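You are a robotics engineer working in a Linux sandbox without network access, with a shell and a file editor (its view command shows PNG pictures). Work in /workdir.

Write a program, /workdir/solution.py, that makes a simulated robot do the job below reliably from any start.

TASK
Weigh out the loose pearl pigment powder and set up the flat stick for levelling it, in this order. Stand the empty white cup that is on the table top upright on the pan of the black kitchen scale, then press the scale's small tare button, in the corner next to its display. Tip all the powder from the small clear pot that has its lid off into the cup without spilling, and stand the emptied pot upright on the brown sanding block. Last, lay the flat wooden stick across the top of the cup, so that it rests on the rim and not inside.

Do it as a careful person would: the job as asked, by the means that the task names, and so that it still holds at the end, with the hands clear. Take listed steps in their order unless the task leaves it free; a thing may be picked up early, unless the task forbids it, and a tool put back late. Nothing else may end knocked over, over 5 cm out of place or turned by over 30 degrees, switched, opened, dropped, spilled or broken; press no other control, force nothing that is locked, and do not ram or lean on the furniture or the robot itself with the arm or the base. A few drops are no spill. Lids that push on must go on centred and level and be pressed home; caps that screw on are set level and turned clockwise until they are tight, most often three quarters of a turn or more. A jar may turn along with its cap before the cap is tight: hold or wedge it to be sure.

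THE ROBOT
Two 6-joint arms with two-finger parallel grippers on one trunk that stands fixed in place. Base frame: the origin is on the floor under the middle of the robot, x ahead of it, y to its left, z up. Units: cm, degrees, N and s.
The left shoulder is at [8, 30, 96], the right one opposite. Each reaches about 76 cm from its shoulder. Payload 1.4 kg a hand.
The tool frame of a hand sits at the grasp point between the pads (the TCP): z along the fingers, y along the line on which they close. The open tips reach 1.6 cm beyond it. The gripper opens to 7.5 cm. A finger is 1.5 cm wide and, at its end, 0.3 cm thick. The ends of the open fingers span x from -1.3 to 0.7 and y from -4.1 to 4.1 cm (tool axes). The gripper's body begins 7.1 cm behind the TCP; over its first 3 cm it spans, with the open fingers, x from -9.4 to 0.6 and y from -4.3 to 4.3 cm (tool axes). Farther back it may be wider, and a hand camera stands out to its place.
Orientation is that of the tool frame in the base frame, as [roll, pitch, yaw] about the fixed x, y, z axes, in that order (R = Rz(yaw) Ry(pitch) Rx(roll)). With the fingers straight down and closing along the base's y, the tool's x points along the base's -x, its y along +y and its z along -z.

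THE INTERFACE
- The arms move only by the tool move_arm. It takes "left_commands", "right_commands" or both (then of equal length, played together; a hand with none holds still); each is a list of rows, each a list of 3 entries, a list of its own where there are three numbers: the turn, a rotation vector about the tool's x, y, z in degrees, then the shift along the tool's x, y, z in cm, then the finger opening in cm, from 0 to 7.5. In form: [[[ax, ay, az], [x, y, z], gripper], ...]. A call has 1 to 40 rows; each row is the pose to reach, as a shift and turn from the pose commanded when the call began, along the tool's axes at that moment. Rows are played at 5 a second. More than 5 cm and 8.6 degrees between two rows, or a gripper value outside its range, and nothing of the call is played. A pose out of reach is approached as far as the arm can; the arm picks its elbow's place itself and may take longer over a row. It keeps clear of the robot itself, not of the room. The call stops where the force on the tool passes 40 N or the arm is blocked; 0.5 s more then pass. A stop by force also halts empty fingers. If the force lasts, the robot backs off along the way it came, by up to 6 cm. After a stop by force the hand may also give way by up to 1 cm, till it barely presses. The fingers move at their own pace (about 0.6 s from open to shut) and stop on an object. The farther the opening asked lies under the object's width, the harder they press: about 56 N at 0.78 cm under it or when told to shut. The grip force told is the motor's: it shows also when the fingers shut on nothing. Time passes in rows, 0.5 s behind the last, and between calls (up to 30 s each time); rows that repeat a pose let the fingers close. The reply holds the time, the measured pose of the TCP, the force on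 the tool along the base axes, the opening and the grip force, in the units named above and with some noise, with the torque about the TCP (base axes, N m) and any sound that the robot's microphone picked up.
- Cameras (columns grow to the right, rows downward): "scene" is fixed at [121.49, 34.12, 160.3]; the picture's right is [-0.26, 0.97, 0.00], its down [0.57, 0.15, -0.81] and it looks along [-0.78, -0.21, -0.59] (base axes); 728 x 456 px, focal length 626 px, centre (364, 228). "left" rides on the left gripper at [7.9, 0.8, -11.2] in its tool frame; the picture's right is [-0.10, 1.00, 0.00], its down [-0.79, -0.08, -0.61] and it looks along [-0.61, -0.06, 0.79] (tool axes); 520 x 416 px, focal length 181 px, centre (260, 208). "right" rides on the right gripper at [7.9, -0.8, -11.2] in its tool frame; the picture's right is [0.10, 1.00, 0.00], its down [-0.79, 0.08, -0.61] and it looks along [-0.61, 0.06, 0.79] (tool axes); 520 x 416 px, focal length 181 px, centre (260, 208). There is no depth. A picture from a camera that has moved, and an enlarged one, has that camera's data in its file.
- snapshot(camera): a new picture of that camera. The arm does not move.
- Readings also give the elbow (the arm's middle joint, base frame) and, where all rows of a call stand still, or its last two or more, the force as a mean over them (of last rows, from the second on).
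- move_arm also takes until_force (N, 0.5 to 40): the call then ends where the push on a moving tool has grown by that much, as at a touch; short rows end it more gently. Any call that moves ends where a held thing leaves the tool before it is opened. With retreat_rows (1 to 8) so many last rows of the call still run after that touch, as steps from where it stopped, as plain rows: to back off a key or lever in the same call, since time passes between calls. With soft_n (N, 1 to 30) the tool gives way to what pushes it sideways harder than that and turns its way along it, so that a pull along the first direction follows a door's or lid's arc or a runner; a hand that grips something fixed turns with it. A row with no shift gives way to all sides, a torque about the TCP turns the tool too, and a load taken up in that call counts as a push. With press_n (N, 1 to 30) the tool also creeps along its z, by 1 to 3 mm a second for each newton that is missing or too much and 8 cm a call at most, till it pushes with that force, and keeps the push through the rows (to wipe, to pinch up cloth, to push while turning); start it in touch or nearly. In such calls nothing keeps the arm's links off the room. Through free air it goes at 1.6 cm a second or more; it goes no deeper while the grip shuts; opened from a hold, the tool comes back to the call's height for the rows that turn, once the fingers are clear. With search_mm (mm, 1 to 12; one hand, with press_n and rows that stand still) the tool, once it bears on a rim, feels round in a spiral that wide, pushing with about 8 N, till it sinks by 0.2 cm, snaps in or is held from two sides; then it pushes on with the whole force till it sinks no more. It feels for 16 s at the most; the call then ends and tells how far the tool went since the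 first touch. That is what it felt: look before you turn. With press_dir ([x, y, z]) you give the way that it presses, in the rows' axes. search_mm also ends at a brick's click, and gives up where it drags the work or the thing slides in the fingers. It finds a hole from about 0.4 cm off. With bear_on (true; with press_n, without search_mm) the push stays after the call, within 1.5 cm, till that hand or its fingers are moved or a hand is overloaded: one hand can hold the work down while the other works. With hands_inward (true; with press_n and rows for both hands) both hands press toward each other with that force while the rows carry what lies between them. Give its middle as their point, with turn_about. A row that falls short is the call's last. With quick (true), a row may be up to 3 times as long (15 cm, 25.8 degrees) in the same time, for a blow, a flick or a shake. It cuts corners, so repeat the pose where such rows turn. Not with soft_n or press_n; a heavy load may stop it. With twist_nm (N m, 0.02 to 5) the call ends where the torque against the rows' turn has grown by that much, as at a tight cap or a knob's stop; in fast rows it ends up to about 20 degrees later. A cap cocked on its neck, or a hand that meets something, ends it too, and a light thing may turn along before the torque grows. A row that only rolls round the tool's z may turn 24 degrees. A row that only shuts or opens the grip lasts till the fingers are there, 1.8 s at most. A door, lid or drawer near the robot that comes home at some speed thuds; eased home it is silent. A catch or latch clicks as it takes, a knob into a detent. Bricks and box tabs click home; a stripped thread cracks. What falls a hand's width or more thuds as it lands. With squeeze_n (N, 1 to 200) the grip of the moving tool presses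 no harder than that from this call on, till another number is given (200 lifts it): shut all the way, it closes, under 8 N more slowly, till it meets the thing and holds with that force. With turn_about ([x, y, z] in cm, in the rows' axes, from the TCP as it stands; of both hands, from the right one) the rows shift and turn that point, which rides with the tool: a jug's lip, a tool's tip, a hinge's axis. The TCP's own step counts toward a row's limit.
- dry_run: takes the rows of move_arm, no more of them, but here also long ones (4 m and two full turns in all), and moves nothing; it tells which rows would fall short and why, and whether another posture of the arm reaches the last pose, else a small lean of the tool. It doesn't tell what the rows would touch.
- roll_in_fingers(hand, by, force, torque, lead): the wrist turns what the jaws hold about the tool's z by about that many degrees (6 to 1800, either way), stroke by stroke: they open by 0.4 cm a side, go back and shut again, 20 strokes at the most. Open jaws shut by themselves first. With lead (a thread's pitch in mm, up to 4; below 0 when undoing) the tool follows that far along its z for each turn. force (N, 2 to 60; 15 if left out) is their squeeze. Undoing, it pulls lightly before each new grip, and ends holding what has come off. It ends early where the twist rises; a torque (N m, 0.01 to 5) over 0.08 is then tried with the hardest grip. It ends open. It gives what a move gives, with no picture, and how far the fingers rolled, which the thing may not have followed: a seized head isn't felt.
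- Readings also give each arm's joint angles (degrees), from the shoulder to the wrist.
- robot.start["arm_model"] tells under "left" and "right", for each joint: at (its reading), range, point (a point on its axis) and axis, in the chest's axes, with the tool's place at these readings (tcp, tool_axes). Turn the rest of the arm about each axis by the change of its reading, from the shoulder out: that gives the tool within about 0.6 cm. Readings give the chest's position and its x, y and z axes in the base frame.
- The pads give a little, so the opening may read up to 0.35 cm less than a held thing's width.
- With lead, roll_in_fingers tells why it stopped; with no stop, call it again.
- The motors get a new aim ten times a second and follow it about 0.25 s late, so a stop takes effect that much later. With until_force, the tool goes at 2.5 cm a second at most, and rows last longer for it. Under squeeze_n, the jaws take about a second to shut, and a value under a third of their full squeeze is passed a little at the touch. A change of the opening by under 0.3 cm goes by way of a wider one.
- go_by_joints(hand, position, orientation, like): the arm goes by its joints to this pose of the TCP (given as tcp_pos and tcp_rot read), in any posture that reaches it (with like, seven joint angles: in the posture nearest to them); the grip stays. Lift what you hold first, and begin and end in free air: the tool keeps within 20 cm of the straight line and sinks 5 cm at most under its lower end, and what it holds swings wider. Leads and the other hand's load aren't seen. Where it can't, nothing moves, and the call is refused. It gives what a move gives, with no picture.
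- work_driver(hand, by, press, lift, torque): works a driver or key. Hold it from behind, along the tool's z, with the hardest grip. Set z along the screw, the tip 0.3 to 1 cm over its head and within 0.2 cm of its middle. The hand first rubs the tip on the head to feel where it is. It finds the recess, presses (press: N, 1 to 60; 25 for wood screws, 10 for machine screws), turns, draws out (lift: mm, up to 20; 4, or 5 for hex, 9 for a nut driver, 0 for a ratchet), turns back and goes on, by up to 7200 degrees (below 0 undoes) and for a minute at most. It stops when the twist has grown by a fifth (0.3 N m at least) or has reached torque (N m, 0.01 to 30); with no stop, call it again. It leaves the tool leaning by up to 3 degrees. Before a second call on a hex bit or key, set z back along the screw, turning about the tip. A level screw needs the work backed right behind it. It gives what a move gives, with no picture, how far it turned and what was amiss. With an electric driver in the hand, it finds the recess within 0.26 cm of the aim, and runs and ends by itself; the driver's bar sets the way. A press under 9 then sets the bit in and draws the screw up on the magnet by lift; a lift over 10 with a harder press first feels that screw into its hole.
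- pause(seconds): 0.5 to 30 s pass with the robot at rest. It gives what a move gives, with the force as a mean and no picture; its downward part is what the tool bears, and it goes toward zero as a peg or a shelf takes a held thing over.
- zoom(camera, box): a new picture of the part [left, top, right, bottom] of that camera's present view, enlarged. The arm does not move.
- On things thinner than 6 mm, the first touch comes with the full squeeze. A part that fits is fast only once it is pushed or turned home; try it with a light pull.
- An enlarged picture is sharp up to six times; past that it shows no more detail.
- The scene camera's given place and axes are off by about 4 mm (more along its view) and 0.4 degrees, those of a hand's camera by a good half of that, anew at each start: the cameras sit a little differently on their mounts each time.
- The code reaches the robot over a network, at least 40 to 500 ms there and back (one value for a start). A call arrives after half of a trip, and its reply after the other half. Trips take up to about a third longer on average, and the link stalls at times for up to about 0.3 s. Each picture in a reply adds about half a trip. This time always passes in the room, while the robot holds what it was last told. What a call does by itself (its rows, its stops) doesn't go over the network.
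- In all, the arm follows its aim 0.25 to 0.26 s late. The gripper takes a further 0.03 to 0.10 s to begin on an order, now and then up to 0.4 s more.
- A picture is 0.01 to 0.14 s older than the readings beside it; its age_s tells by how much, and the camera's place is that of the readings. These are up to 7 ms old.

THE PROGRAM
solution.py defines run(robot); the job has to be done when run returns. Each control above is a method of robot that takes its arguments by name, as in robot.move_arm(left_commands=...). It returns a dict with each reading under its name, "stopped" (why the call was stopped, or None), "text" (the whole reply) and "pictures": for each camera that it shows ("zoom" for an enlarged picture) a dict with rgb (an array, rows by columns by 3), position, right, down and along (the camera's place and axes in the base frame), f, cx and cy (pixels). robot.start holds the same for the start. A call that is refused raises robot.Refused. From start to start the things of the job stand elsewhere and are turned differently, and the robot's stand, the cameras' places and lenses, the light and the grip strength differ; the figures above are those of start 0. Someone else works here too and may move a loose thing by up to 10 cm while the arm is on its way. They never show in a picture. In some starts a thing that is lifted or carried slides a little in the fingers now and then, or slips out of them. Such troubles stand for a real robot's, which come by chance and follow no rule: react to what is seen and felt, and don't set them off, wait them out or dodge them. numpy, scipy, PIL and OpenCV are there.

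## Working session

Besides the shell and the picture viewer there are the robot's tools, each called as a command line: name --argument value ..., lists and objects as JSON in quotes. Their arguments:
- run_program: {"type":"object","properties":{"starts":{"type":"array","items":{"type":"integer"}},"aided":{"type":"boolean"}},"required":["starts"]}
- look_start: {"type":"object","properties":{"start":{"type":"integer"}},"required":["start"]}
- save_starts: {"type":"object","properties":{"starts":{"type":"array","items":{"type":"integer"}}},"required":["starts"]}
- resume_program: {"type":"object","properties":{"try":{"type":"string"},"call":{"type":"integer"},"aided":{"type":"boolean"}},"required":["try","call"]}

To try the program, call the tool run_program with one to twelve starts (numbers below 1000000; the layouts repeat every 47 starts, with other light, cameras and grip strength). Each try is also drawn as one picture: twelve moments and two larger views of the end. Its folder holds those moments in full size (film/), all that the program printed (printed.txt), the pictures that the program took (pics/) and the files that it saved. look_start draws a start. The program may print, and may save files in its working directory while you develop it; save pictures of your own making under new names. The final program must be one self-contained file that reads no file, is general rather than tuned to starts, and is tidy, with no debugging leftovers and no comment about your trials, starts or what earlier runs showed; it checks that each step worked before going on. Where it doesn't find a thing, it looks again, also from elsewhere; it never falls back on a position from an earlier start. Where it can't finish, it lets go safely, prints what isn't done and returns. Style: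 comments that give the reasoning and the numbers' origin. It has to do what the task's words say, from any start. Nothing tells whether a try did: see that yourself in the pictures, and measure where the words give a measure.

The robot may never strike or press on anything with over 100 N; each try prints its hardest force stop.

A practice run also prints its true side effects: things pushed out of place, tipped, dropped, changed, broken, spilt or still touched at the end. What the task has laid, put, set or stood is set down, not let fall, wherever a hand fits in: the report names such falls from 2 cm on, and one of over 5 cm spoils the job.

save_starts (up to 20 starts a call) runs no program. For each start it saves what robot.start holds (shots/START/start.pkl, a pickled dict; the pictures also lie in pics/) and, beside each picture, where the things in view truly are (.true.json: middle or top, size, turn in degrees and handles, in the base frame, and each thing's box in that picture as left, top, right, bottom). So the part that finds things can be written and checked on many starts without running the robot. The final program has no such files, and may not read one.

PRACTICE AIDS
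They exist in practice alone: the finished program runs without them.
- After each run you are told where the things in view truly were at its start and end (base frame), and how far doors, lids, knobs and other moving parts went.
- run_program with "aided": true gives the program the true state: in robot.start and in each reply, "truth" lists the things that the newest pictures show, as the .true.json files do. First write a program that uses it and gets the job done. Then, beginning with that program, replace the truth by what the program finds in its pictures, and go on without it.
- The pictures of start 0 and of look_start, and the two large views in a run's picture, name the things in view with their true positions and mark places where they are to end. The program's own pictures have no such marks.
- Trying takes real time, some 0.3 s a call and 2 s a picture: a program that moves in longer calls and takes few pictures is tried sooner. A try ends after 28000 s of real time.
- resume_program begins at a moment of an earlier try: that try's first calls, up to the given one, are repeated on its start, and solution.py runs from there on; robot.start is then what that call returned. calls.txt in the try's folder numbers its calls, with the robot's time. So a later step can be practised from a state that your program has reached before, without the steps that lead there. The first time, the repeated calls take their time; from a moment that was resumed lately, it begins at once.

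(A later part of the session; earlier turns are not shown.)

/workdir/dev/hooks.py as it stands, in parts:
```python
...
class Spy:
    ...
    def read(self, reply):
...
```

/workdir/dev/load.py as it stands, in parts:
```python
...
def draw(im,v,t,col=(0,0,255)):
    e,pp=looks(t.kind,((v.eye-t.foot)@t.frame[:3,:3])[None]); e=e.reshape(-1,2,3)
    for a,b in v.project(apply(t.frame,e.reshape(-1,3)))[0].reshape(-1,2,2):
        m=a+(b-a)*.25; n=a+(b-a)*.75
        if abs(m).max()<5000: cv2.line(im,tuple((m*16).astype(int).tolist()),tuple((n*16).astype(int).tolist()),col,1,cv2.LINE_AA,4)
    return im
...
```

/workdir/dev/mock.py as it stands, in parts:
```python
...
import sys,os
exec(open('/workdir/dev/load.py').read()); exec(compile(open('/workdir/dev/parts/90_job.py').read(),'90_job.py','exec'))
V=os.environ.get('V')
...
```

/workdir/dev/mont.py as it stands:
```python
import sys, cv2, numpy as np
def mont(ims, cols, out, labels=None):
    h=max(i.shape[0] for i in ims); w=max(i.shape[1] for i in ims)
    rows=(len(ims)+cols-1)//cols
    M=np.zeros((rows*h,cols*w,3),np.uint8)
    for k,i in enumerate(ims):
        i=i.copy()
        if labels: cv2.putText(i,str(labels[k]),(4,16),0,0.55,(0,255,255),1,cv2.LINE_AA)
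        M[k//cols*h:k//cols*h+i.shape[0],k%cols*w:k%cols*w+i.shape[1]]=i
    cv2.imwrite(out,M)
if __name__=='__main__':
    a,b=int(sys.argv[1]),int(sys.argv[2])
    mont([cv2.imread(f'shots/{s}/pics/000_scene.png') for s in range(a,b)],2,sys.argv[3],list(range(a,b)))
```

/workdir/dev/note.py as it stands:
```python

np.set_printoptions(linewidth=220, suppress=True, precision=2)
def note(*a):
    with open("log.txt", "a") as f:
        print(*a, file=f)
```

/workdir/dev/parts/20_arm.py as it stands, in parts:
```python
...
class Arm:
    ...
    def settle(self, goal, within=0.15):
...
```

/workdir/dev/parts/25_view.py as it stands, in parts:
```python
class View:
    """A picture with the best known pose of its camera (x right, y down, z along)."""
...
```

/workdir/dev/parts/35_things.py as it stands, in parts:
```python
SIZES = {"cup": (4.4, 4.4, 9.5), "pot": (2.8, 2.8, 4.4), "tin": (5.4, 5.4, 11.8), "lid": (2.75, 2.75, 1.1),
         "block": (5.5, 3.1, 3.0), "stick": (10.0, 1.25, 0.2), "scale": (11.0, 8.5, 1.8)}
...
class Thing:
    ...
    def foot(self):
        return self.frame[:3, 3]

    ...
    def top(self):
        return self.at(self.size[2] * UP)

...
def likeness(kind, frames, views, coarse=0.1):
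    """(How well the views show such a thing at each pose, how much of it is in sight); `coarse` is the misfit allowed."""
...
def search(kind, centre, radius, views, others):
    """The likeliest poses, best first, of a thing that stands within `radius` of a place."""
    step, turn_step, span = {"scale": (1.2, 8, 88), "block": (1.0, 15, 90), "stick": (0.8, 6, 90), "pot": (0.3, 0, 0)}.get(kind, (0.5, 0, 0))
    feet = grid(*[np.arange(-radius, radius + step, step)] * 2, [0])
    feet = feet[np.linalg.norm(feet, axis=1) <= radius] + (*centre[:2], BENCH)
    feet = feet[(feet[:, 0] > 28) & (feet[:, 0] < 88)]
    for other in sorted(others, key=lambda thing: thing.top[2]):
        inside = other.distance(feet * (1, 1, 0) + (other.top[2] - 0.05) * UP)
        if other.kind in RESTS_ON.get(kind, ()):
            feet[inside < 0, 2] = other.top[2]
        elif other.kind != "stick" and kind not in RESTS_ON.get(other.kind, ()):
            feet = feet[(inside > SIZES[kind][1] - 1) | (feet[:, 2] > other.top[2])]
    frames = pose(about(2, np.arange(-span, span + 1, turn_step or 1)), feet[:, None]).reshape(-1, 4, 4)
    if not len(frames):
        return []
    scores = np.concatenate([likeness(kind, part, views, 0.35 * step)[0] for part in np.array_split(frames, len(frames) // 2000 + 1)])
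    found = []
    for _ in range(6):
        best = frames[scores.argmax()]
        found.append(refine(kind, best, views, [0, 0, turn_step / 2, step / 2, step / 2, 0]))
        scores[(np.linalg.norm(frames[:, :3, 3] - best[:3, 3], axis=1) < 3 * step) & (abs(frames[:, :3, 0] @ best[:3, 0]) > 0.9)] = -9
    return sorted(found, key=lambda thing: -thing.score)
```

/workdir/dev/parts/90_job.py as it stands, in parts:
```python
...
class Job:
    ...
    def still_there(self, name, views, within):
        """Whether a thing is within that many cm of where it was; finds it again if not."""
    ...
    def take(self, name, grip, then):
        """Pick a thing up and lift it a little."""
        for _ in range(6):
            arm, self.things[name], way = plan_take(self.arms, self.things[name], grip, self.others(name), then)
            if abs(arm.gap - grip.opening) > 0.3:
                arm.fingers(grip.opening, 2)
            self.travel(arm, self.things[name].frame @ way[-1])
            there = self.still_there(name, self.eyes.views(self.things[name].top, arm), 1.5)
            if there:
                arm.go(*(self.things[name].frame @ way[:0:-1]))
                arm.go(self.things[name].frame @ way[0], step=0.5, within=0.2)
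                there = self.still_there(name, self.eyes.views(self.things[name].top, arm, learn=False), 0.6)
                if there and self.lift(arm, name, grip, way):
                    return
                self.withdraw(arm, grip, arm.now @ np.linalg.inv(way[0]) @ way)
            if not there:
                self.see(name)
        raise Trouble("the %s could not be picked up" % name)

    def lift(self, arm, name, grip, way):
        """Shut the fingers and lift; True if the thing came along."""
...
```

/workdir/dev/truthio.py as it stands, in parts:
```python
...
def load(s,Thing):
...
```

```bash
cd /workdir; cat dev/parts/30_cal.py dev/hooks.py dev/load.py dev/pm.py dev/build.sh
```

```text
def speckles(rgb, size):
    blue = cv2.GaussianBlur(rgb[..., 2], (0, 0), 0.6)
    return np.clip(1 - blue / (cv2.medianBlur(blue, size) + 1.0), -0.05, 0.3).astype(np.float32)


def bare_bench(rgb, valid, size, margin):
    smooth = cv2.medianBlur(rgb, size).astype(np.float32)
    value = smooth.max(2)
    pale = valid & (value > 0.55 * np.percentile(value[valid], 85)) & (value - smooth.min(2) < 0.22 * value)
    return cv2.erode(pale.astype(np.uint8), np.ones((margin, margin))) > 0


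class BenchMap:
    CORNER, CELL, SHAPE = np.array([25.0, -85.0, BENCH]), 0.15, (600, 1130)

    def __init__(self, view):
        self.source = view.frame
        flat = view.plan(view.rgb, self.CORNER, self.CELL, self.SHAPE, cv2.BORDER_REPLICATE)
        seen = view.plan(np.float32(~view.hidden), self.CORNER, self.CELL, self.SHAPE) > 0.5
        self.valid = bare_bench(flat, seen, 21, 13)
        self.spots = speckles(flat, 25) * self.valid

    def scores(self, view, spots, reach, half, blur):
        height, width = view.shape
        warp = view.homography(self.CORNER, self.CELL)
        fine = cv2.warpPerspective(self.spots, np.array([[2, 0, 0.5], [0, 2, 0.5], [0, 0, 1]]) @ warp, (2 * width, 2 * height))
        rays = view.rays(np.indices((width, height)).T)
        valid = cv2.warpPerspective(np.uint8(self.valid), warp, (width, height), flags=cv2.INTER_NEAREST) > 0
        valid &= (rays[..., 2] < -0.22 * np.linalg.norm(rays, axis=2)) & ~view.hidden
        expected = cv2.GaussianBlur(cv2.resize(fine, (width, height), interpolation=cv2.INTER_AREA) * valid, (0, 0), blur)
        seen = np.pad(cv2.GaussianBlur(spots, (0, 0), blur), reach)
        seen += np.random.default_rng(0).normal(0, 0.002, seen.shape).astype(np.float32)
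        valid[:half], valid[-half:], valid[:, :half], valid[:, -half:] = 0, 0, 0, 0
        corners = cv2.goodFeaturesToTrack(expected, 160, 0.01, 10, mask=np.uint8(valid), blockSize=7)
        corners = np.zeros((0, 2), int) if corners is None else corners.reshape(-1, 2).astype(int)
        maps = [cv2.matchTemplate(seen[v - half:v + half + 2 * reach + 1, u - half:u + half + 2 * reach + 1],
                                  expected[v - half:v + half + 1, u - half:u + half + 1], cv2.TM_CCOEFF_NORMED)
                for u, v in corners]
        return corners, np.array(maps)

    def match(self, view, rough):
        """Spots of the map and the pixels that show them; moves view.frame to fit."""
        height, width = view.shape
        downward = view.rays(np.indices((width, height)).T)[..., 2] < -0.1
        if (downward & ~view.hidden).mean() < 0.05:
            return None
        spots, expected_eye = speckles(view.rgb, 19) * bare_bench(view.rgb, downward & ~view.hidden, 15, 9), view.eye
        if rough:
            corners, maps = self.scores(view, spots, 40, 20, 1.6)
            if len(corners) < 10:
                return None
            votes = np.clip([cv2.dilate(m, np.ones((5, 5))) - 0.3 for m in maps], 0, 1) ** 2
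            turns = grid(*[np.arange(-9.6, 10, 0.8)] * 3)
            turns = turn(turns[np.linalg.norm(turns, axis=1) < 10])
            p = view.rays(corners) @ view.frame[:3, :3] @ turns @ view.lens.T
            at = np.round(p[..., :2] / p[..., 2:] - corners + 40).astype(int)
            inside, at = ((at >= 0) & (at <= 80)).all(2), at.clip(0, 80)
            total = (votes[np.arange(len(corners)), at[..., 1], at[..., 0]] * inside).sum(1)
            view.frame = view.frame @ pose(turns[total.argmax()])
        for reach, half, blur in [(8, 14, 1.0), (3, 12, 0.7), (2, 12, 0.7)]:
            points, pixels = [], []
            for corner, m in zip(*self.scores(view, spots, reach, half, blur)):
                v, u = np.unravel_index(m.argmax(), m.shape)
                if m[v, u] > 0.55 and min(u, v) > 0 and max(u, v) < 2 * reach:
                    peak = [0.5 * (a - c) / (a - 2 * b + c - 1e-9) for a, b, c in (m[v, u - 1:u + 2], m[v - 1:v + 2, u])]
                    points.append(view.on_level(corner, BENCH))
                    pixels.append(corner + np.array([u, v]) - reach + peak)
            if len(points) < 10:
                return None
            points, pixels = np.array(points), np.array(pixels)

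            def misfit(x):
                frame = view.frame @ nudge(x)
                return np.r_[(view.project(points, frame)[0] - pixels).ravel(), (frame[:3, 3] - expected_eye) / 2]

            fit = least_squares(misfit, np.zeros(6), loss="cauchy", f_scale=1.0 if reach > 4 else 0.4)
            view.frame = view.frame @ nudge(fit.x)
        good = np.linalg.norm(fit.fun[:-3].reshape(-1, 2), axis=1) < 0.8
        return (points[good], pixels[good]) if good.sum() >= 10 and good.mean() > 0.6 else None


def nudge(x):
    return pose(turn(x[:3]), x[3:6])


class Calibration:
    SCENE = [0.4, 0.4, 0.4, 0.4, 0.4, 0.8]
    ARM = [0.6, 0.6, 0.8, 3, 3, 3] + [0.001, 0.012, 0.012, 0.03, 0.03, 0.01] + [0.25] * 3 + [0.2, 0.2, 0.3]

    def __init__(self, arms):
        self.arms, self.map, self.records = arms, None, []
        self.spread = np.array(self.SCENE + self.ARM * len(arms))
        self.x = np.zeros(len(self.spread))
        self.adopt(self.x)

    def adopt(self, x):
        x = x * self.spread
        self.scene = nudge(x[:6])
        for arm, part in zip(self.arms, x[6:].reshape(len(self.arms), -1)):
            arm.offset, arm.sag, arm.mount = part[:6], part[6:12], nudge(part[12:])

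    def count(self, arm):
        return sum(record["arm"] is arm for record in self.records)

    def add(self, arm, view):
        q, believed = arm.q, view.frame
        matched = self.map.match(view, rough=self.count(arm) < 4)
        found, view.frame = view.frame, believed
        if matched is None:
            note("no match", arm.side)
            return False
        points, pixels = matched
        base = view.project(points, found)[0]
        slope = np.array([(view.project(points, found @ nudge(d))[0] - base).ravel() / 0.01 for d in 0.01 * np.eye(6)]).T
        doubt = 0.4 ** 2 * np.linalg.inv(slope.T @ slope) + np.diag([0.12] * 3 + [0.07] * 3) ** 2
        weights = np.linalg.inv(np.linalg.cholesky(doubt)) @ np.linalg.pinv(slope)
        source = self.map.source
        self.records.append({"arm": arm, "q": q, "view": view, "seat": np.linalg.inv(arm.forward(q)) @ view.given,
                             "rays": (points - source[:3, 3]) @ source[:3, :3], "pixels": pixels, "weights": weights})
        return True

    def misfits(self, x):
        self.adopt(x)
        scene, out = self.map.source @ self.scene, []
        for arm in self.arms:
            records = [r for r in self.records if r["arm"] is arm]
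            tools = arm.true_pose(np.array([r["q"] for r in records])) if records else []
            for record, tool in zip(records, tools):
                rays = record["rays"] @ scene[:3, :3].T
                points = scene[:3, 3] + rays * ((BENCH - scene[2, 3]) / rays[:, 2:])
                pixels = record["view"].project(points, tool @ record["seat"] @ arm.mount)[0]
                out.append(record["weights"] @ (pixels - record["pixels"]).ravel())
        return np.concatenate(out + [x])

    def solve(self):
        fit = least_squares(self.misfits, self.x, loss="soft_l1", f_scale=2.0, ftol=1e-3)
        self.x = fit.x
        self.adopt(self.x)
        note("cal", [len(r["pixels"]) for r in self.records], np.linalg.norm(fit.fun[:-len(self.x)].reshape(-1, 6), axis=1))
        return
        for arm, part in zip(self.arms, (self.x * self.spread)[6:].reshape(2, -1)):
            note("   ", arm.side, part[:6], part[6:12] * 50, part[12:])



import pickle, zlib, traceback, time
class Spy:
    KIND = {'mixing cup':'cup','pearl pigment pot':'pot','gloss paint tin':'tin','sanding block':'block','stir stick':'stick','kitchen scale':'scale','lid':'lid'}
    def __init__(self, robot):
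        self.robot, self.start, self.truth, self.n, self.clock = robot, robot.start, {}, 0, 0
        self.read(robot.start)
    def read(self, reply):
        self.clock = reply.get("clock", self.clock)
        if "heard" in reply["text"]: note("  ", reply["text"][reply["text"].index("heard"):][:80])
        for t in reply.get("truth") or []:
            k = self.KIND.get(t["name"])
            if not k or t["centre"][0] > 88: continue
            if k == "tin": k += "L" if t["centre"][1] > self.truth.get("scale", [[0, 10]])[0][1] else "R"
            new = (np.array(t["centre"]), t["foot_top_z"], t["yaw"], t["tilt"])
            if k in self.truth and k[:3] != "tin" and (np.linalg.norm(new[0] - self.truth[k][0]) > 0.15 or abs(new[3] - self.truth[k][3]) > 1):
                note("    TRUTH", k, *new)
            self.truth[k] = new
    def __getattr__(self, name):
        def call(**k):
            self.n += 1
            r = getattr(self.robot, name)(**k); self.read(r); return r
        return call
def hook():
    seek, in_hand = Eyes.seek, Eyes.in_hand
    count = [0]
    def dump(self, what, name, views, args):
        count[0] += 1
        spy = self.robot; t = self.things.get(name)
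        V = [(v.rgb, v.frame, v.lens, np.float16(v.depth)) for v in views]
        open("look%03d.pkl" % count[0], "wb").write(zlib.compress(pickle.dumps((what, name, V, args, {n: (x.kind, x.frame) for n, x in self.things.items()}, spy.truth)), 1))
        return count[0]
    def err(self, name, t):
        T = self.robot.truth.get(name)
        return (t.foot + t.top) / 2 - T[0] if T and t else ""
    def seek2(self, name, views, *a):
        r = seek(self, name, views, *a)
        note("     #%d call %d t=%.0f err" % (dump(self, "seek", name, views, a), self.robot.n, self.robot.clock), err(self, name, self.things.get(name)))
        return r
    def in_hand2(self, name, expected, views):
        r = in_hand(self, name, expected, views)
        note("     #%d call %d t=%.0f err" % (dump(self, "hand", name, views, (expected, r and r.frame)), self.robot.n, self.robot.clock), err(self, name, r), "expected err", err(self, name, Thing(name, expected)))
        return r
    Eyes.seek, Eyes.in_hand = seek2, in_hand2
hook()
_run = run
def run(robot):
    try:
        _run(Spy(robot))
    except Exception:
        note(traceback.format_exc()); print(traceback.format_exc()[-300:])
    note("END cpu", time.process_time())
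import glob,pickle,json,sys,time
sys.path.insert(0,'/workdir/dev')
from mont import mont
def note(*a): pass
for f in sorted(glob.glob('/workdir/dev/parts/*.py')):
    if '90_' not in f: exec(compile(open(f).read(),f,'exec'))
np.set_printoptions(linewidth=220, suppress=True, precision=2)
KIND={'mixing cup':'cup','pearl pigment pot':'pot','gloss paint tin':'tin','sanding block':'block','stir stick':'stick','kitchen scale':'scale','lid':'lid'}
def probe(d):
    pics,q=pickle.load(open(d+'/views.pkl','rb')); P=[p for _,p,_ in pics]
    return mosaic([P[0],P[2],P[1],P[3]]),P[4:]
def u8(c): return np.ascontiguousarray(np.uint8((c*220).clip(0,255))[...,::-1])
def truth(s):
    T={}
    for c in ['scene']:
        for t in json.load(open(f'/workdir/shots/{s}/pics/000_{c}.true.json'))['things']:
            k=KIND.get(t['name'])
            if k and k not in('tin','lid'): T[k]=(np.array(t['centre'][:2]+t['foot_top_z'][:1]),0. if k=='scale' else t['yaw'])
    f=T['scale'][0]
    T['tinL']=(f+[-3,25,0],0); T['tinR']=(f+[4,-17,0],0); T['lid']=(f+[-9,-17,0],0)
    return T
def draw(im,v,t,col=(0,0,255)):
    e,pp=looks(t.kind,((v.eye-t.foot)@t.frame[:3,:3])[None]); e=e.reshape(-1,2,3)
    for a,b in v.project(apply(t.frame,e.reshape(-1,3)))[0].reshape(-1,2,2):
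        m=a+(b-a)*.25; n=a+(b-a)*.75
        if abs(m).max()<5000: cv2.line(im,tuple((m*16).astype(int).tolist()),tuple((n*16).astype(int).tolist()),col,1,cv2.LINE_AA,4)
    return im
def world(s):
    T=truth(s); st=pickle.load(open(f'/workdir/shots/{s}/start.pkl','rb'))
    class R: start=st
    return [Arm(R,x) for x in('left','right')],{n:Thing(n[:3] if n.startswith('tin') else n,pose(about(2,y),f)) for n,(f,y) in T.items()}
import sys,glob; sys.path.insert(0,'/workdir/dev')
from mont import *
run=glob.glob(f'/workdir/runs/{sys.argv[1]}*')[0]; fs=sorted(glob.glob(run+'/pics/*.png'))
sel=sys.argv[2]; cols=int(sys.argv[3]); w=int(sys.argv[4]) if len(sys.argv)>4 else 1500//cols
if ':' in sel:
    a,b=sel.split(':'); fs=fs[int(a) if a else None:int(b) if b else None]
else: fs=[f for n in sel.split(',') for f in fs if int(f.split('/')[-1].split('_')[0])==int(n)]
ims=[]
for f in fs:
    i=cv2.imread(f)
    if i.shape[1]==728 and 'scene' not in f: i=i[:,79:649]
    ims.append(cv2.resize(i,(w,int(i.shape[0]*w/i.shape[1])),interpolation=cv2.INTER_AREA))
mont(ims,cols,'/workdir/dev/m0.png',[f.split('/')[-1][:-4] for f in fs])
cd /workdir; cat dev/parts/10_geo.py dev/note.py $(ls dev/parts/*.py | grep -v 10_geo) dev/hooks.py > solution.py; python3 -c "import ast;ast.parse(open('solution.py').read())"
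```

```bash
cd /workdir; for s in 1 5 33; do echo == $s; grep -v settle runs/011_start$s/log.txt | cut -c1-200 | tail -34 | head -24; done; echo == 14;  grep -v settle runs/011_start14/log.txt | cut -c1-200 | grep -n -B1 -A14 pressed
```

```text
== 1
seek pot [(array([ 55.96, -28.6 , 101.8 ]), 0.48)] [0.48, -0.03, -0.09, -0.11, -0.11, -0.11]
     #25 call 74 t=183 err [-0.24  0.    0.  ]
plan -67.16492462105757 right of 3
route right [0.19 0.   3.43] [3.51 3.43]
no match right
seek pot [(array([ 56.  , -28.62, 101.8 ]), 0.17)] [0.17, 0.12, 0.03, -0.01, -0.02, -0.02]
     #26 call 77 t=185 err [-0.2  -0.02  0.  ]
seek pot [(array([ 55.99, -28.61, 101.8 ]), 0.2)] [0.2, 0.07, 0.06, 0.04, 0.03, -0.04]
     #27 call 81 t=189 err [-0.21 -0.01  0.  ]
gap 5.21
    TRUTH pot [ 56.1 -28.6 105.7] [103.5, 108.0] 143.0 0
in hand pot [ 55.89 -28.68 103.51] [ 0.01 -0.08 -0.08] [ 2.21  0.9  -0.  ] 0.26
     #28 call 85 t=195 err [-0.16 -0.17  0.01] expected err [-0.21 -0.01  0.09]
left behind -0.25696879637197967
    TRUTH pot [ 51.9 -15.4 106. ] [103.6, 108.3] -168.0 3
no match right
in hand pot [ 51.73 -15.2  103.45] [-0.01  0.11 -0.23] [ 2.22 -3.48  0.  ] 0.22
     #29 call 88 t=200 err [-0.2   0.04 -0.35] expected err [-0.09  0.13 -0.11]
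seek cup [(array([51.74, -9.99, 91.8 ]), -0.02)] [-0.02, -0.06, -0.06, -0.06, -0.09, -0.1]
     #30 call 88 t=200 err [-0.43  0.15  0.05]
Traceback (most recent call last):
  File "solution.py", line 1336, in run
    _run(Spy(robot))
    ~~~~^^^^^^^^^^^^
== 5
pressed [ 0.08 -0.15  0.4 ] True
plan -57.45021485450532 left of 6
route left [53.3   0.    1.47] [0.91 3.43]
no match left
seek pot [(array([ 61.31,  -7.14, 101.8 ]), 0.33)] [0.33, 0.1, 0.1, 0.09, 0.05, 0.03]
     #24 call 77 t=166 err [ 0.01 -0.74  0.  ]
seek pot [(array([ 61.25,  -7.16, 101.8 ]), 0.2)] [0.2, -0.0, -0.13, -0.15, -0.16, -0.17]
     #25 call 82 t=171 err [-0.05 -0.76  0.  ]
    TRUTH pot [ 61.1  -6.7 104. ] [101.8, 106.2] -87.0 0
gap 5.28
    TRUTH pot [ 61.1  -6.7 104.6] [102.3, 106.9] -88.0 1
in hand pot [ 61.4   -7.13 102.71] [0.18 0.03 0.25] [ 0.48  1.76 -0.  ] 0.24
     #26 call 86 t=177 err [ 0.39 -0.51  0.31] expected err [ 0.18 -0.38  0.07]
left behind -0.45154182521256636
    TRUTH pot [ 56.3   6.6 106. ] [103.6, 108.4] -46.0 2
no match left
in hand pot [ 56.85   6.11 104.01] [ 0.14 -0.05  0.02] [-0.86 -1.42  0.  ] 0.24
     #27 call 89 t=182 err [ 0.49 -0.47  0.21] expected err [ 0.4  -0.46  0.18]
seek cup [(array([47.79,  4.27, 91.8 ]), 0.03)] [0.03, -0.0, -0.05, -0.08, -0.11, -0.12]
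     #28 call 89 t=182 err [ 0.69 -0.58  0.05]
Traceback (most recent call last):
  File "solution.py", line 1336, in run
    _run(Spy(robot))
    ~~~~^^^^^^^^^^^^
== 33
pressed [ 0.02 -0.16 -0.15] True
plan -64.08961399232594 left of 3
route left [76.03  0.28  0.75] [0.34 3.43]
no match left
seek pot [(array([ 49.71,  17.08, 101.8 ]), 0.32)] [0.32, 0.05, 0.04, 0.03, 0.0, -0.01]
     #24 call 72 t=168 err [ 1.31 -0.72  0.  ]
seek pot [(array([ 49.81,  17.18, 101.8 ]), 0.22)] [0.22, -0.02, -0.02, -0.03, -0.08, -0.09]
     #25 call 79 t=175 err [ 1.41 -0.62  0.  ]
    TRUTH pot [ 48.4  17.6 104. ] [101.8, 106.2] -120.0 0
gap 5.2
    TRUTH pot [ 48.3  17.7 105.9] [103.7, 108.1] -120.0 0
in hand pot [ 49.41  17.28 103.39] [-0.24 -0.02 -0.38] [ 0.07  0.3  -0.  ] 0.18
     #26 call 83 t=182 err [ 1.13 -0.43 -0.31] expected err [ 1.36 -0.44  0.07]
left behind -0.07509397710583363
    TRUTH pot [ 46.7  31.6 106.1] [103.9, 108.3] -68.0 0
no match left
in hand pot [ 48.3   31.   103.66] [ 0.16 -0.17  0.16] [2.14 0.05 0.  ] 0.31
     #27 call 86 t=187 err [ 1.68 -0.66 -0.24] expected err [ 1.38 -0.59 -0.39]
seek cup [(array([58.8 , 40.77, 91.8 ]), 0.0)] [0.0, -0.03, -0.05, -0.06, -0.08, -0.08]
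     #28 call 86 t=187 err [ 1.45 -0.66  0.05]
Traceback (most recent call last):
  File "solution.py", line 1336, in run
    _run(Spy(robot))
    ~~~~^^^^^^^^^^^^
== 14
87-   heard: click
88:pressed [ 0.   -0.05  0.14] True
89-plan -58.85498056811931 left of 6
90-route left [49.84  0.1   1.65] [1.29 3.45]
91-no match left
92-seek pot [(array([ 55.38, -13.49, 101.8 ]), 0.17)] [0.17, 0.04, 0.03, 0.01, 0.01, -0.01]
93-     #24 call 75 t=178 err [-0.72  1.01  0.  ]
94-seek pot [(array([ 56.21, -13.98, 101.8 ]), 0.37)] [0.37, 0.03, -0.01, -0.02, -0.07, -0.08]
95-     #25 call 79 t=183 err [0.11 0.52 0.  ]
96-seek pot [(array([ 56.14, -14.14, 101.8 ]), 0.31)] [0.31, 0.22, 0.09, 0.08, 0.04, -0.07]
97-     #26 call 81 t=187 err [0.04 0.36 0.  ]
98-plan -58.85641257506348 left of 6
99-route left [0.97 0.   3.45] [3.83 3.45]
100-no match left
101-seek pot [(array([ 55.28, -13.51, 101.8 ]), 0.11)] [0.11, 0.02, 0.01, 0.0, 0.0, -0.0]
102-     #27 call 84 t=189 err [-0.82  0.99  0.  ]
```

```bash
cd /workdir; cat > dev/dl.py <<'EOF'
# show dumped looks: python3 dev/dl.py RUN:N RUN:N ...
exec(open('/workdir/dev/load.py').read())
import zlib
def dumped(run,n):
    d=glob.glob(f'/workdir/runs/{run}')[0]
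    what,name,V,args,things,tr=pickle.loads(zlib.decompress(open(f'{d}/look{int(n):03d}.pkl','rb').read()))
    views=[]
    for rgb,frame,lens,depth in V:
        v=View.__new__(View); v.shape=rgb.shape[:2]; v.frame=v.given=frame; v.lens=lens; v.rgb=rgb; v.colour=np.float32(rgb)/200; v.depth=np.float32(depth); v.maps={}
        views.append(v)
    return what,name,views,args,{k:Thing(*t) for k,t in things.items()},tr
if __name__=='__main__':
    ims=[];lab=[]
    for a in sys.argv[1:]:
        if a.startswith('-'): continue
        r,n=a.split(':'); what,name,views,args,things,tr=dumped(r,n)
        for v in views:
            im=np.ascontiguousarray(v.rgb[...,::-1]).copy()
            if '-h' in sys.argv: im[v.hidden]=im[v.hidden]*0.7+np.array([60,0,0])
            t=things.get(name)
            if what=='hand': t=Thing(t.kind,args[1] if args[1] is not None else args[0])
            if t and '-n' not in sys.argv: draw(im,v,t)
            if im.shape[1]>600 and im.shape[1]<800: im=im[:,79:649]
            ims.append(cv2.resize(im,(570,456))); lab.append(a+' '+name)
    mont(ims,min(len(ims),2 if len(ims)<=4 else 3 if len(ims)==6 and '-3' in sys.argv else 2),'/workdir/dev/m0.png',lab)
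EOF
python3 dev/dl.py 011_start1:30 011_start5:28 011_start33:28 -h
```

```text
(no output)
```

View /workdir/dev/m0.png

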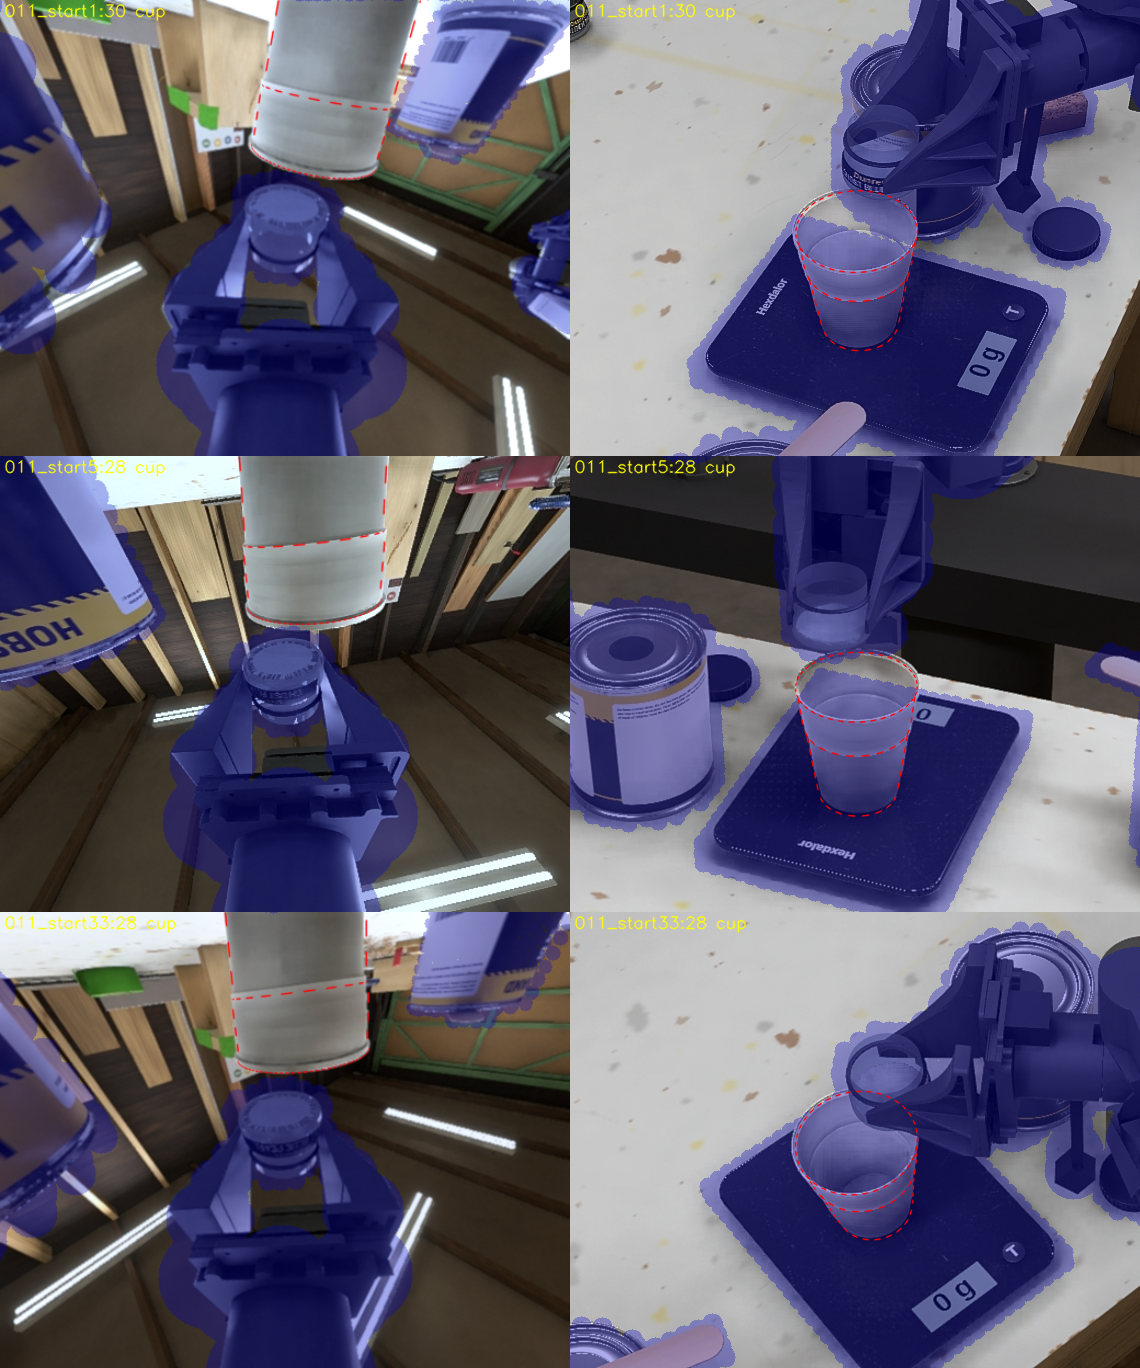

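```bash
cd /workdir; python3 - <<'EOF'
import re
p='dev/parts/35_things.py'; s=open(p).read()
s=s.replace("feet = feet[(inside > SIZES[kind][1] - 1) | (feet[:, 2] > other.top[2])]","apart = (feet[:, 2] > other.top[2]) | (feet[:, 2] + SIZES[kind][2] < other.foot[2])\n            feet = feet[apart | (inside > SIZES[kind][1] - 1)]")
open(p,'w').write(s)
EOF
cat > /tmp/a.py <<'EOF'
__name__='x'
exec(open('/workdir/dev/dl.py').read())
for a in sys.argv[1:]:
    r,n=a.split(':'); what,name,views,args,things,tr=dumped(r,n)
    t=things[name]
    f=search(t.kind,t.foot,12,views,[x for k,x in things.items() if k!=name])
    print(a,[(x.foot,round(float(x.score),2)) for x in f[:2]], [likeness(t.kind,t.frame[None],[v]) for v in views])
EOF
python3 /tmp/a.py 011_start1:30 011_start5:28 011_start33:28; python3 dev/dl.py 011_start14:24 011_start14:25 011_start14:27
```

```text
011_start1:30 [(array([ 52.43, -12.34,  91.8 ]), 0.43), (array([ 52.64, -12.31,  91.8 ]), 0.35)] [(array([0.36]), array([0.83])), (array([0.38]), array([0.89]))]
011_start5:28 [(array([58.64,  8.61, 91.8 ]), 0.47), (array([58.77,  8.8 , 91.8 ]), 0.42)] [(array([0.52]), array([0.81])), (array([0.42]), array([0.91]))]
011_start33:28 [(array([48.85, 34.11, 91.8 ]), 0.4), (array([49.61, 34.75, 91.8 ]), 0.2)] [(array([0.39]), array([0.81])), (array([0.42]), array([0.83]))]
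```

View /workdir/dev/m0.png

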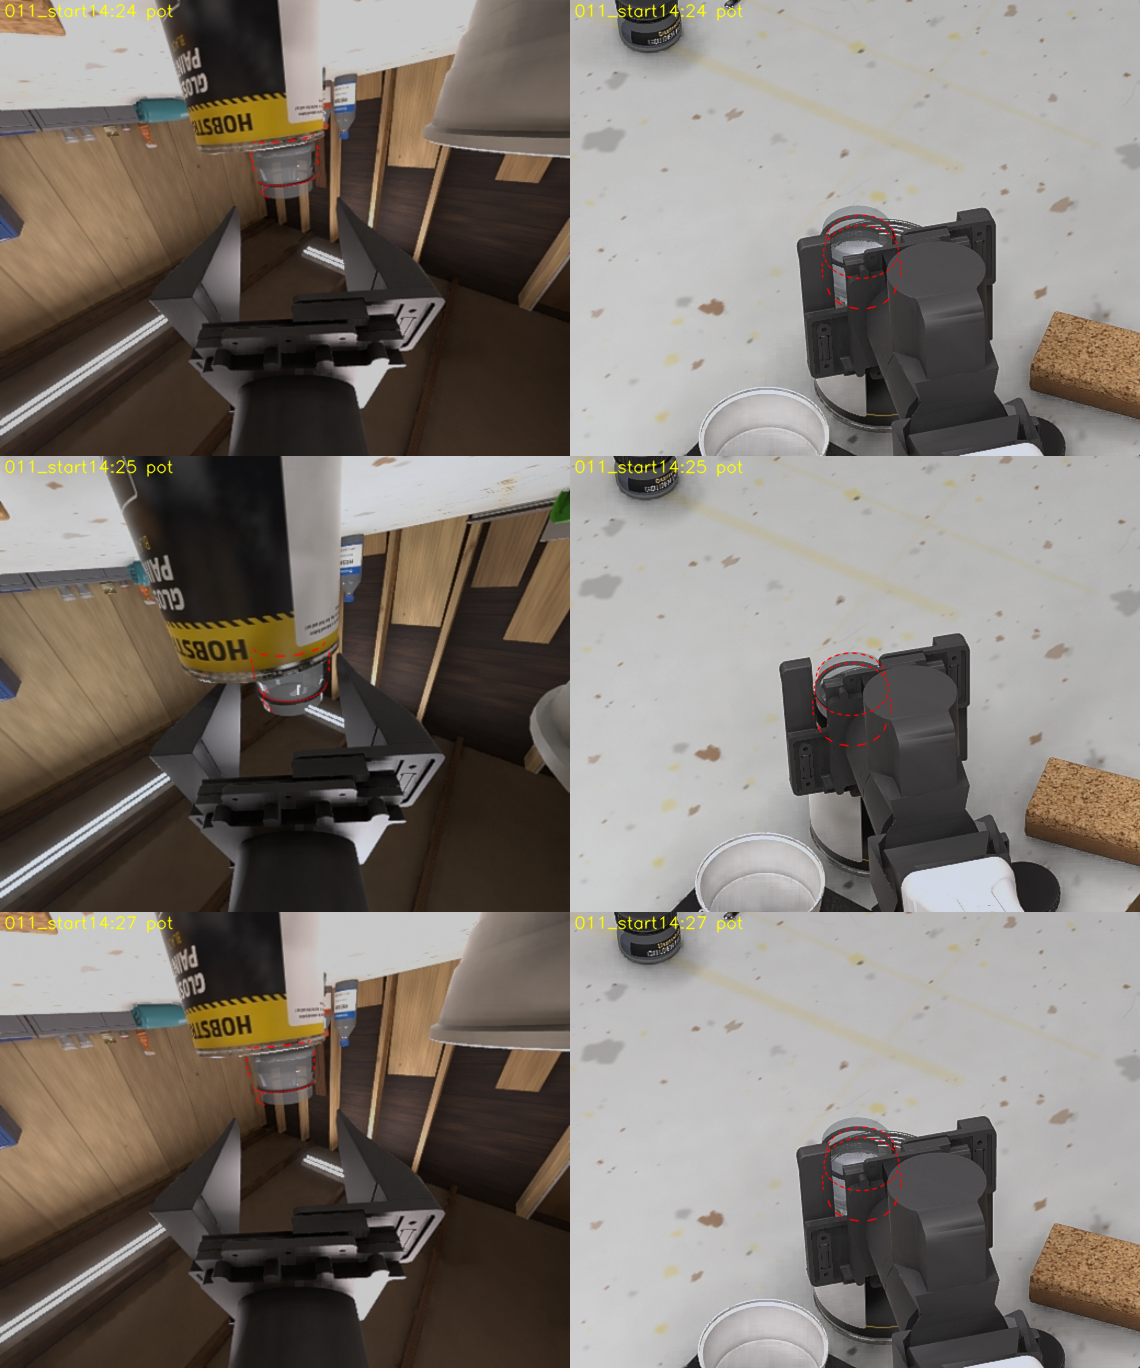

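```bash
cd /workdir; python3 - <<'EOF'
p='dev/parts/90_job.py'; s=open(p).read()
s=s.replace("""                there = self.still_there(name, self.eyes.views(self.things[name].top, arm, learn=False), 0.6)
                if there and self.lift(arm, name, grip, way):
                    return
""","""                there = self.still_there(name, self.eyes.views(self.things[name].top, arm, learn=False), 1.5)
                if there and arm.settle(self.things[name].frame @ way[0], 0.35) and self.lift(arm, name, grip, way):
                    return
""")
open(p,'w').write(s)
EOF
bash dev/build.sh; cat dev/mock.py | head -60; timeout 500 python3 dev/mock.py 1 | tail -5
```

```text
# kinematic mock with true-state perception: tests the flow only.  usage: mock.py start [event]
import sys,os
exec(open('/workdir/dev/load.py').read()); exec(compile(open('/workdir/dev/parts/90_job.py').read(),'90_job.py','exec'))
V=os.environ.get('V')
def note(*a):
    if V and 'settle' not in str(a[0]): print(*a)
s=int(sys.argv[1]); event=sys.argv[2] if len(sys.argv)>2 else ''
arms,W=world(s); W['tin 1']=W.pop('tinL'); W['tin 2']=W.pop('tinR'); A={a.side:a for a in arms}
class Refused(Exception): pass
class Robot:
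    Refused=Refused
    start=arms[0].robot.start; t=0; pics=0; calls=0; held=None; done=False; low=9
    T={a.side:a.now for a in arms}; gap={'left':7.5,'right':7.5}
    def reply(s,stopped=None,text=''):
        r=dict(s.start,stopped=stopped,text=text,clock=s.t)
        for k,T in s.T.items():
            r[k+'_tcp_pos']=T[:3,3]; r[k+'_tcp_rot']=Rotation.from_matrix(T[:3,:3]).as_euler('xyz',degrees=True); q=np.zeros(7); q[JOINTS]=A[k].inverse(T)[0]; r[k+'_joint angles']=q; r[k+'_finger_gap']=s.gap[k]
        return r
    def drop(s):
        t=W[s.held[0]]; z=max([BENCH]+[o.top[2] for n,o in W.items() if o is not t and o.top[2]<t.foot[2]+.3 and o.distance(t.foot*(1,1,0)+(o.top[2]-.05)*UP)<0])
        print('  release',s.held[0],t.foot,'fall %.1f'%(t.foot[2]-z)); W[s.held[0]]=Thing(t.kind,pose(about(2,t.yaw),(*t.foot[:2],z))); s.held=None
    def move_arm(s,left_commands=None,right_commands=None,**o):
        s.calls+=1; text=''
        for k,C in (('left',left_commands),('right',right_commands)):
            if not C: continue
            assert len(C)<=40; T0=s.T[k]; s.t+=(len(C)*.2+.7)/(2 if left_commands and right_commands else 1)
            for r,p,g in C:
                T=T0@pose(turn(r),p); d=np.linalg.inv(s.T[k])@T; assert np.linalg.norm(d[:3,3])<=5 and np.linalg.norm(turn_of(d))<=8.6
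                if A[k].ease(T)<-.7: print('  out of reach',k,A[k].ease(T),T[:3,3])
                s.T[k]=T
                if s.held and s.held[1]==k:
                    W[s.held[0]]=Thing(s.held[0],T@s.held[2])
                    if g>s.gap[k]+.2: s.drop(); s.gap[k]=g
                    elif event=='slip'+s.held[0] and not s.done and np.linalg.norm(T[:3,3]-s.held[3])>float(sys.argv[3]): s.done=True; s.drop(); s.gap[k]=0; return s.reply('left the tool')
                else:
                    if g==0 and s.gap[k]>0:
                        for n,w in (('cup',.5),('pot',5.3),('stick',0.02)):
                            if W[n].distance(T[:3,3])<.6: s.held=(n,k,np.linalg.inv(T)@W[n].frame,T[:3,3]); g=w
                    s.gap[k]=g
                if event.startswith('move') and not s.done and s.calls>20 and np.linalg.norm(T[:3,3]-W[event[4:]].top)<20:
                    s.done=True; W[event[4:]]=Thing(event[4:],shifted(W[event[4:]].frame,np.array(eval(sys.argv[3]))))
                if np.linalg.norm(apply(T,[(.2,0,1.6)])[0]-W['scale'].at(BUTTON))<.5: text='heard: click'
                if s.calls>2:
                    c=clearance(*A[k].balls(T,s.gap[k]),[t for n,t in W.items() if t.distance(T[:3,3])>2.5 and not(s.held and s.held[0]==n)]); s.low=min(s.low,c)
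        return s.reply(text=text)
    def zoom(s,camera,box): s.pics+=1; assert min(box)>=0; return {'pictures':{'zoom':s.start['pictures']['scene']}}
    def snapshot(s,camera): s.pics+=1; return {'pictures':{camera:s.start['pictures'][camera]}}
def search(kind,centre,radius,views,others):
    return [Thing(kind,t.frame,.5) for n,t in W.items() if t.kind==kind and np.linalg.norm((t.foot-centre)[:2])<radius and not any(o.kind==kind and np.linalg.norm(o.foot-t.foot)<2 for o in others)]
def refine(kind,frame,views,spread): return Thing(kind,W[kind].frame,.5 if np.linalg.norm(W[kind].foot-frame[:3,3])<1 else -1).turned_like(Thing(kind,frame))
def likeness(kind,frames,views,coarse=0): return np.array([.5 if np.linalg.norm(W[kind].foot-frames[0][:3,3])<1 else -.2]),np.ones(1)
Calibration.add=lambda *a:True; Calibration.count=lambda *a:5; Calibration.solve=lambda *a:0
BenchMap=lambda v:0
View.cover=lambda *a:0
R=Robot(); run(R); print(s,event,'t %.0f calls %d pics %d least %.1f'%(R.t,R.calls,R.pics,R.low),cup_on_pan(W['cup'],W['scale']),pot_on_block(W['pot'],W['block']),stick_on_rim(W['stick'],W['cup']))
  release cup [ 52.87 -12.27  93.14] fall 1.3
  release pot [ 56.47 -28.86 102.47] fall 0.7
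  release pot [ 51.35 -42.65  93.71] fall 0.7
  release stick [ 52.59 -12.79 101.98] fall 0.7
1  t 310 calls 121 pics 69 least 0.3 True True True
```

run_program --starts '[1,5,14,33]' --aided true

```text
start 1: the program ran to its end; ended at 326 s after 153 calls; force stops 0; side effects: none; picture: runs/012_start1/film.png
truly, at the start (base frame, cm): mixing cup middle [72.7, 1.8, 94.7], turned -8.0 degrees; kitchen scale pan top [52.8, -12.2, 91.8], turned -90.0 degrees; kitchen scale tare button middle [42.4, -17.7, 91.9], slid to -0.0 (shut 0.0, open 0.2); pearl pigment pot middle [56.2, -28.6, 104.0], turned 143.0 degrees; sanding block middle [51.2, -42.4, 91.5], turned -138.0 degrees; stir stick middle [48.0, 12.8, 101.9], turned -105.0 degrees; lid middle [42.0, -29.2, 90.5], turned -90.0 degrees; gloss paint tin middle [48.0, 12.8, 95.9], turned -90.0 degrees; gloss paint tin middle [55.0, -29.2, 95.9], turned -90.0 degrees; kitchen scale middle [51.0, -12.2, 90.9], turned -90.0 degrees; glove drawer middle [56.4, -10.5, 76.5], slid to 0.0 (shut 0.0, open 38.0); clamp drawer middle [56.5, 50.2, 76.5], slid to 0.0 (shut 0.0, open 38.0); mixing drawer middle [56.5, -61.8, 76.5], slid to 0.0 (shut 0.0, open 38.0)
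truly, at the end (base frame, cm): mixing cup middle [52.8, -12.3, 96.5], turned -14.0 degrees; kitchen scale pan top [52.8, -12.2, 91.8], turned -90.0 degrees; kitchen scale tare button middle [42.4, -17.7, 91.9], slid to -0.0 (shut 0.0, open 0.2); pearl pigment pot middle [51.7, -42.4, 95.2], turned 120.0 degrees; sanding block middle [51.2, -42.4, 91.5], turned -138.0 degrees; stir stick middle [52.6, -12.1, 101.4], turned -135.0 degrees; lid middle [42.0, -29.2, 90.5], turned -90.0 degrees
truly, parts that move: kitchen scale tare button slides from 0 (shut) to 2 (open) mm: -0 at the start, -0 to 2 on the way, -0 at the end; glove drawer slides from 0 (shut) to 380 (open) mm: 0 at the start, 0 to 0 on the way, 0 at the end; clamp drawer slides from 0 (shut) to 380 (open) mm: 0 at the start, 0 to 0 on the way, 0 at the end; mixing drawer slides from 0 (shut) to 380 (open) mm: 0 at the start, 0 to 0 on the way, 0 at the end; cam clamp lever turns from 0 (shut) to 90 (open) degrees: 0 at the start, 0 to 0 on the way, 0 at the end

start 5: the program ran to its end; ended at 325 s after 162 calls; force stops 0; side effects: none; picture: runs/012_start5/film.png
truly, at the start (base frame, cm): mixing cup middle [66.0, 25.5, 94.7], turned -90.0 degrees; kitchen scale pan top [57.8, 9.5, 91.8], turned -90.0 degrees; kitchen scale tare button middle [47.4, 4.0, 91.9], slid to -0.0 (shut 0.0, open 0.2); pearl pigment pot middle [61.3, -6.4, 104.0], turned -88.0 degrees; sanding block middle [49.1, -25.5, 91.5], turned -168.0 degrees; stir stick middle [53.0, 34.5, 101.9], turned -105.0 degrees; gloss paint tin middle [53.0, 34.5, 95.9], turned -90.0 degrees; lid middle [47.0, -7.5, 90.5], turned -90.0 degrees; kitchen scale middle [56.0, 9.5, 90.9], turned -90.0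 degrees; gloss paint tin middle [60.0, -7.5, 95.9], turned -90.0 degrees; glove drawer middle [61.4, -5.5, 76.5], slid to 0.0 (shut 0.0, open 38.0); clamp drawer middle [61.5, 55.2, 76.5], slid to 0.0 (shut 0.0, open 38.0); mixing drawer middle [61.5, -56.8, 76.5], slid to 0.0 (shut 0.0, open 38.0)
truly, at the end (base frame, cm): mixing cup middle [57.5, 9.3, 96.5], turned -97.0 degrees; kitchen scale pan top [57.8, 9.5, 91.8], turned -90.0 degrees; kitchen scale tare button middle [47.4, 4.0, 91.9], slid to -0.0 (shut 0.0, open 0.2); pearl pigment pot middle [49.2, -25.9, 95.2], turned -86.0 degrees; sanding block middle [49.1, -25.5, 91.5], turned -168.0 degrees; stir stick middle [57.8, 9.2, 101.4], turned -135.0 degrees
truly, parts that move: kitchen scale tare button slides from 0 (shut) to 2 (open) mm: -0 at the start, -0 to 2 on the way, -0 at the end; glove drawer slides from 0 (shut) to 380 (open) mm: 0 at the start, 0 to 0 on the way, 0 at the end; clamp drawer slides from 0 (shut) to 380 (open) mm: 0 at the start, 0 to 0 on the way, 0 at the end; mixing drawer slides from 0 (shut) to 380 (open) mm: 0 at the start, 0 to 0 on the way, 0 at the end

start 14: the program ran to its end; ended at 204 s after 92 calls; force stops 0; side effects: mixing cup tipped; pearl pot is still touched; picture: runs/012_start14/film.png
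truly, at the start (base frame, cm): mixing cup middle [68.0, 18.0, 94.7], turned 170.0 degrees; kitchen scale pan top [52.8, 1.1, 91.8], turned -90.0 degrees; kitchen scale tare button middle [42.4, -4.4, 91.9], slid to -0.0 (shut 0.0, open 0.2); pearl pigment pot middle [56.1, -14.5, 104.0], turned 88.0 degrees; sanding block middle [40.7, -25.5, 91.5], turned 14.0 degrees; stir stick middle [48.0, 26.1, 101.9], turned -105.0 degrees; gloss paint tin middle [48.0, 26.1, 95.9], turned -90.0 degrees; lid middle [42.0, -15.9, 90.5], turned -90.0 degrees; clamp drawer middle [56.5, 50.2, 76.5], slid to 0.0 (shut 0.0, open 38.0); gloss paint tin middle [55.0, -15.9, 95.9], turned -90.0 degrees; mixing drawer middle [56.5, -61.8, 76.5], slid to 0.0 (shut 0.0, open 38.0); glove drawer middle [56.4, -10.5, 76.5], slid to 0.0 (shut 0.0, open 38.0); kitchen scale middle [51.0, 1.1, 90.9], turned -90.0 degrees
truly, at the end (base frame, cm): mixing cup middle [79.9, -6.3, 93.5], turned -55.0 degrees; kitchen scale pan top [52.8, 1.1, 91.8], turned -90.0 degrees; kitchen scale tare button middle [42.4, -4.4, 91.9], slid to -0.0 (shut 0.0, open 0.2); pearl pigment pot middle [51.0, 7.7, 101.2], turned 94.0 degrees; sanding block middle [40.7, -25.5, 91.5], turned 14.0 degrees; stir stick middle [48.0, 26.1, 101.9], turned -105.0 degrees; kitchen scale middle [51.0, 1.1, 90.9], turned -90.0 degrees; gloss paint tin middle [48.0, 26.1, 95.9], turned -90.0 degrees; gloss paint tin middle [55.0, -15.9, 95.9], turned -90.0 degrees; lid middle [42.0, -15.9, 90.5], turned -90.0 degrees; glove drawer middle [56.4, -10.5, 76.5], slid to 0.0 (shut 0.0, open 38.0); short tape strip middle [92.4, 17.9, 108.3], turned 12.0 degrees
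truly, parts that move: kitchen scale tare button slides from 0 (shut) to 2 (open) mm: -0 at the start, -0 to 2 on the way, -0 at the end; clamp drawer slides from 0 (shut) to 380 (open) mm: 0 at the start, 0 to 0 on the way, 0 at the end; mixing drawer slides from 0 (shut) to 380 (open) mm: 0 at the start, 0 to 0 on the way, 0 at the end; glove drawer slides from 0 (shut) to 380 (open) mm: 0 at the start, 0 to 0 on the way, 0 at the end
.py", line 1282, in run
    job.pour()
    ~~~~~~~~^^
  File "solution.py", line 1243, in pour
    there = self.still_there("cup", views, 1.5)
  File "solution.py", line 1087, in still_there
    raise Trouble("the %s is gone from its place" % name)
<run_path>.Trouble: the cup is gone from its place

start 33: the program ran to its end; ended at 278 s after 132 calls; force stops 0; side effects: none; picture: runs/012_start33/film.png
truly, at the start (base frame, cm): mixing cup middle [69.7, 48.6, 94.7], turned -79.0 degrees; kitchen scale pan top [47.8, 34.7, 91.8], turned -90.0 degrees; kitchen scale tare button middle [37.4, 29.2, 91.9], slid to -0.0 (shut 0.0, open 0.2); pearl pigment pot middle [48.4, 17.8, 104.0], turned -120.0 degrees; sanding block middle [47.6, -2.8, 91.5], turned -66.0 degrees; stir stick middle [43.0, 59.7, 101.9], turned -105.0 degrees; gloss paint tin middle [43.0, 59.7, 95.9], turned -90.0 degrees; kitchen scale middle [46.0, 34.7, 90.9], turned -90.0 degrees
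truly, at the end (base frame, cm): mixing cup middle [47.4, 34.9, 96.5], turned -74.0 degrees; kitchen scale tare button middle [37.4, 29.2, 91.9], slid to -0.0 (shut 0.0, open 0.2); pearl pigment pot middle [48.5, 17.8, 104.0], turned -78.0 degrees; sanding block middle [47.6, -2.8, 91.5], turned -66.0 degrees; stir stick middle [43.0, 59.7, 101.9], turned -105.0 degrees; gloss paint tin middle [50.0, 17.7, 95.9], turned -90.0 degrees; lid middle [37.0, 17.7, 90.5], turned -90.0 degrees; kitchen scale middle [46.0, 34.7, 90.9], turned -90.0 degrees; glove drawer middle [51.4, 34.5, 76.5], slid to 0.0 (shut 0.0, open 38.0); gloss paint tin middle [43.0, 59.7, 95.9], turned -90.0 degrees
truly, parts that move: kitchen scale tare button slides from 0 (shut) to 2 (open) mm: -0 at the start, -0 to 2 on the way, -0 at the end; glove drawer slides from 0 (shut) to 380 (open) mm: 0 at the start, 0 to 0 on the way, 0 at the end; mixing drawer slides from 0 (shut) to 380 (open) mm: 0 at the start, 0 to 0 on the way, 0 at the end; tape tail turns from -8 (shut) to 120 (open) degrees: 0 at the start, 0 to 0 on the way, 0 at the end
^^^^^^^^^^^^^^^^^^^^^^^^^^^^^^^^^^^^^^^^^^^
  File "solution.py", line 1188, in bring
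    self.take(name, grip, then)
    ~~~~~~~~~^^^^^^^^^^^^^^^^^^
  File "solution.py", line 1108, in take
    raise Trouble("the %s could not be picked up" % name)
<run_path>.Trouble: the pot could not be picked up
```

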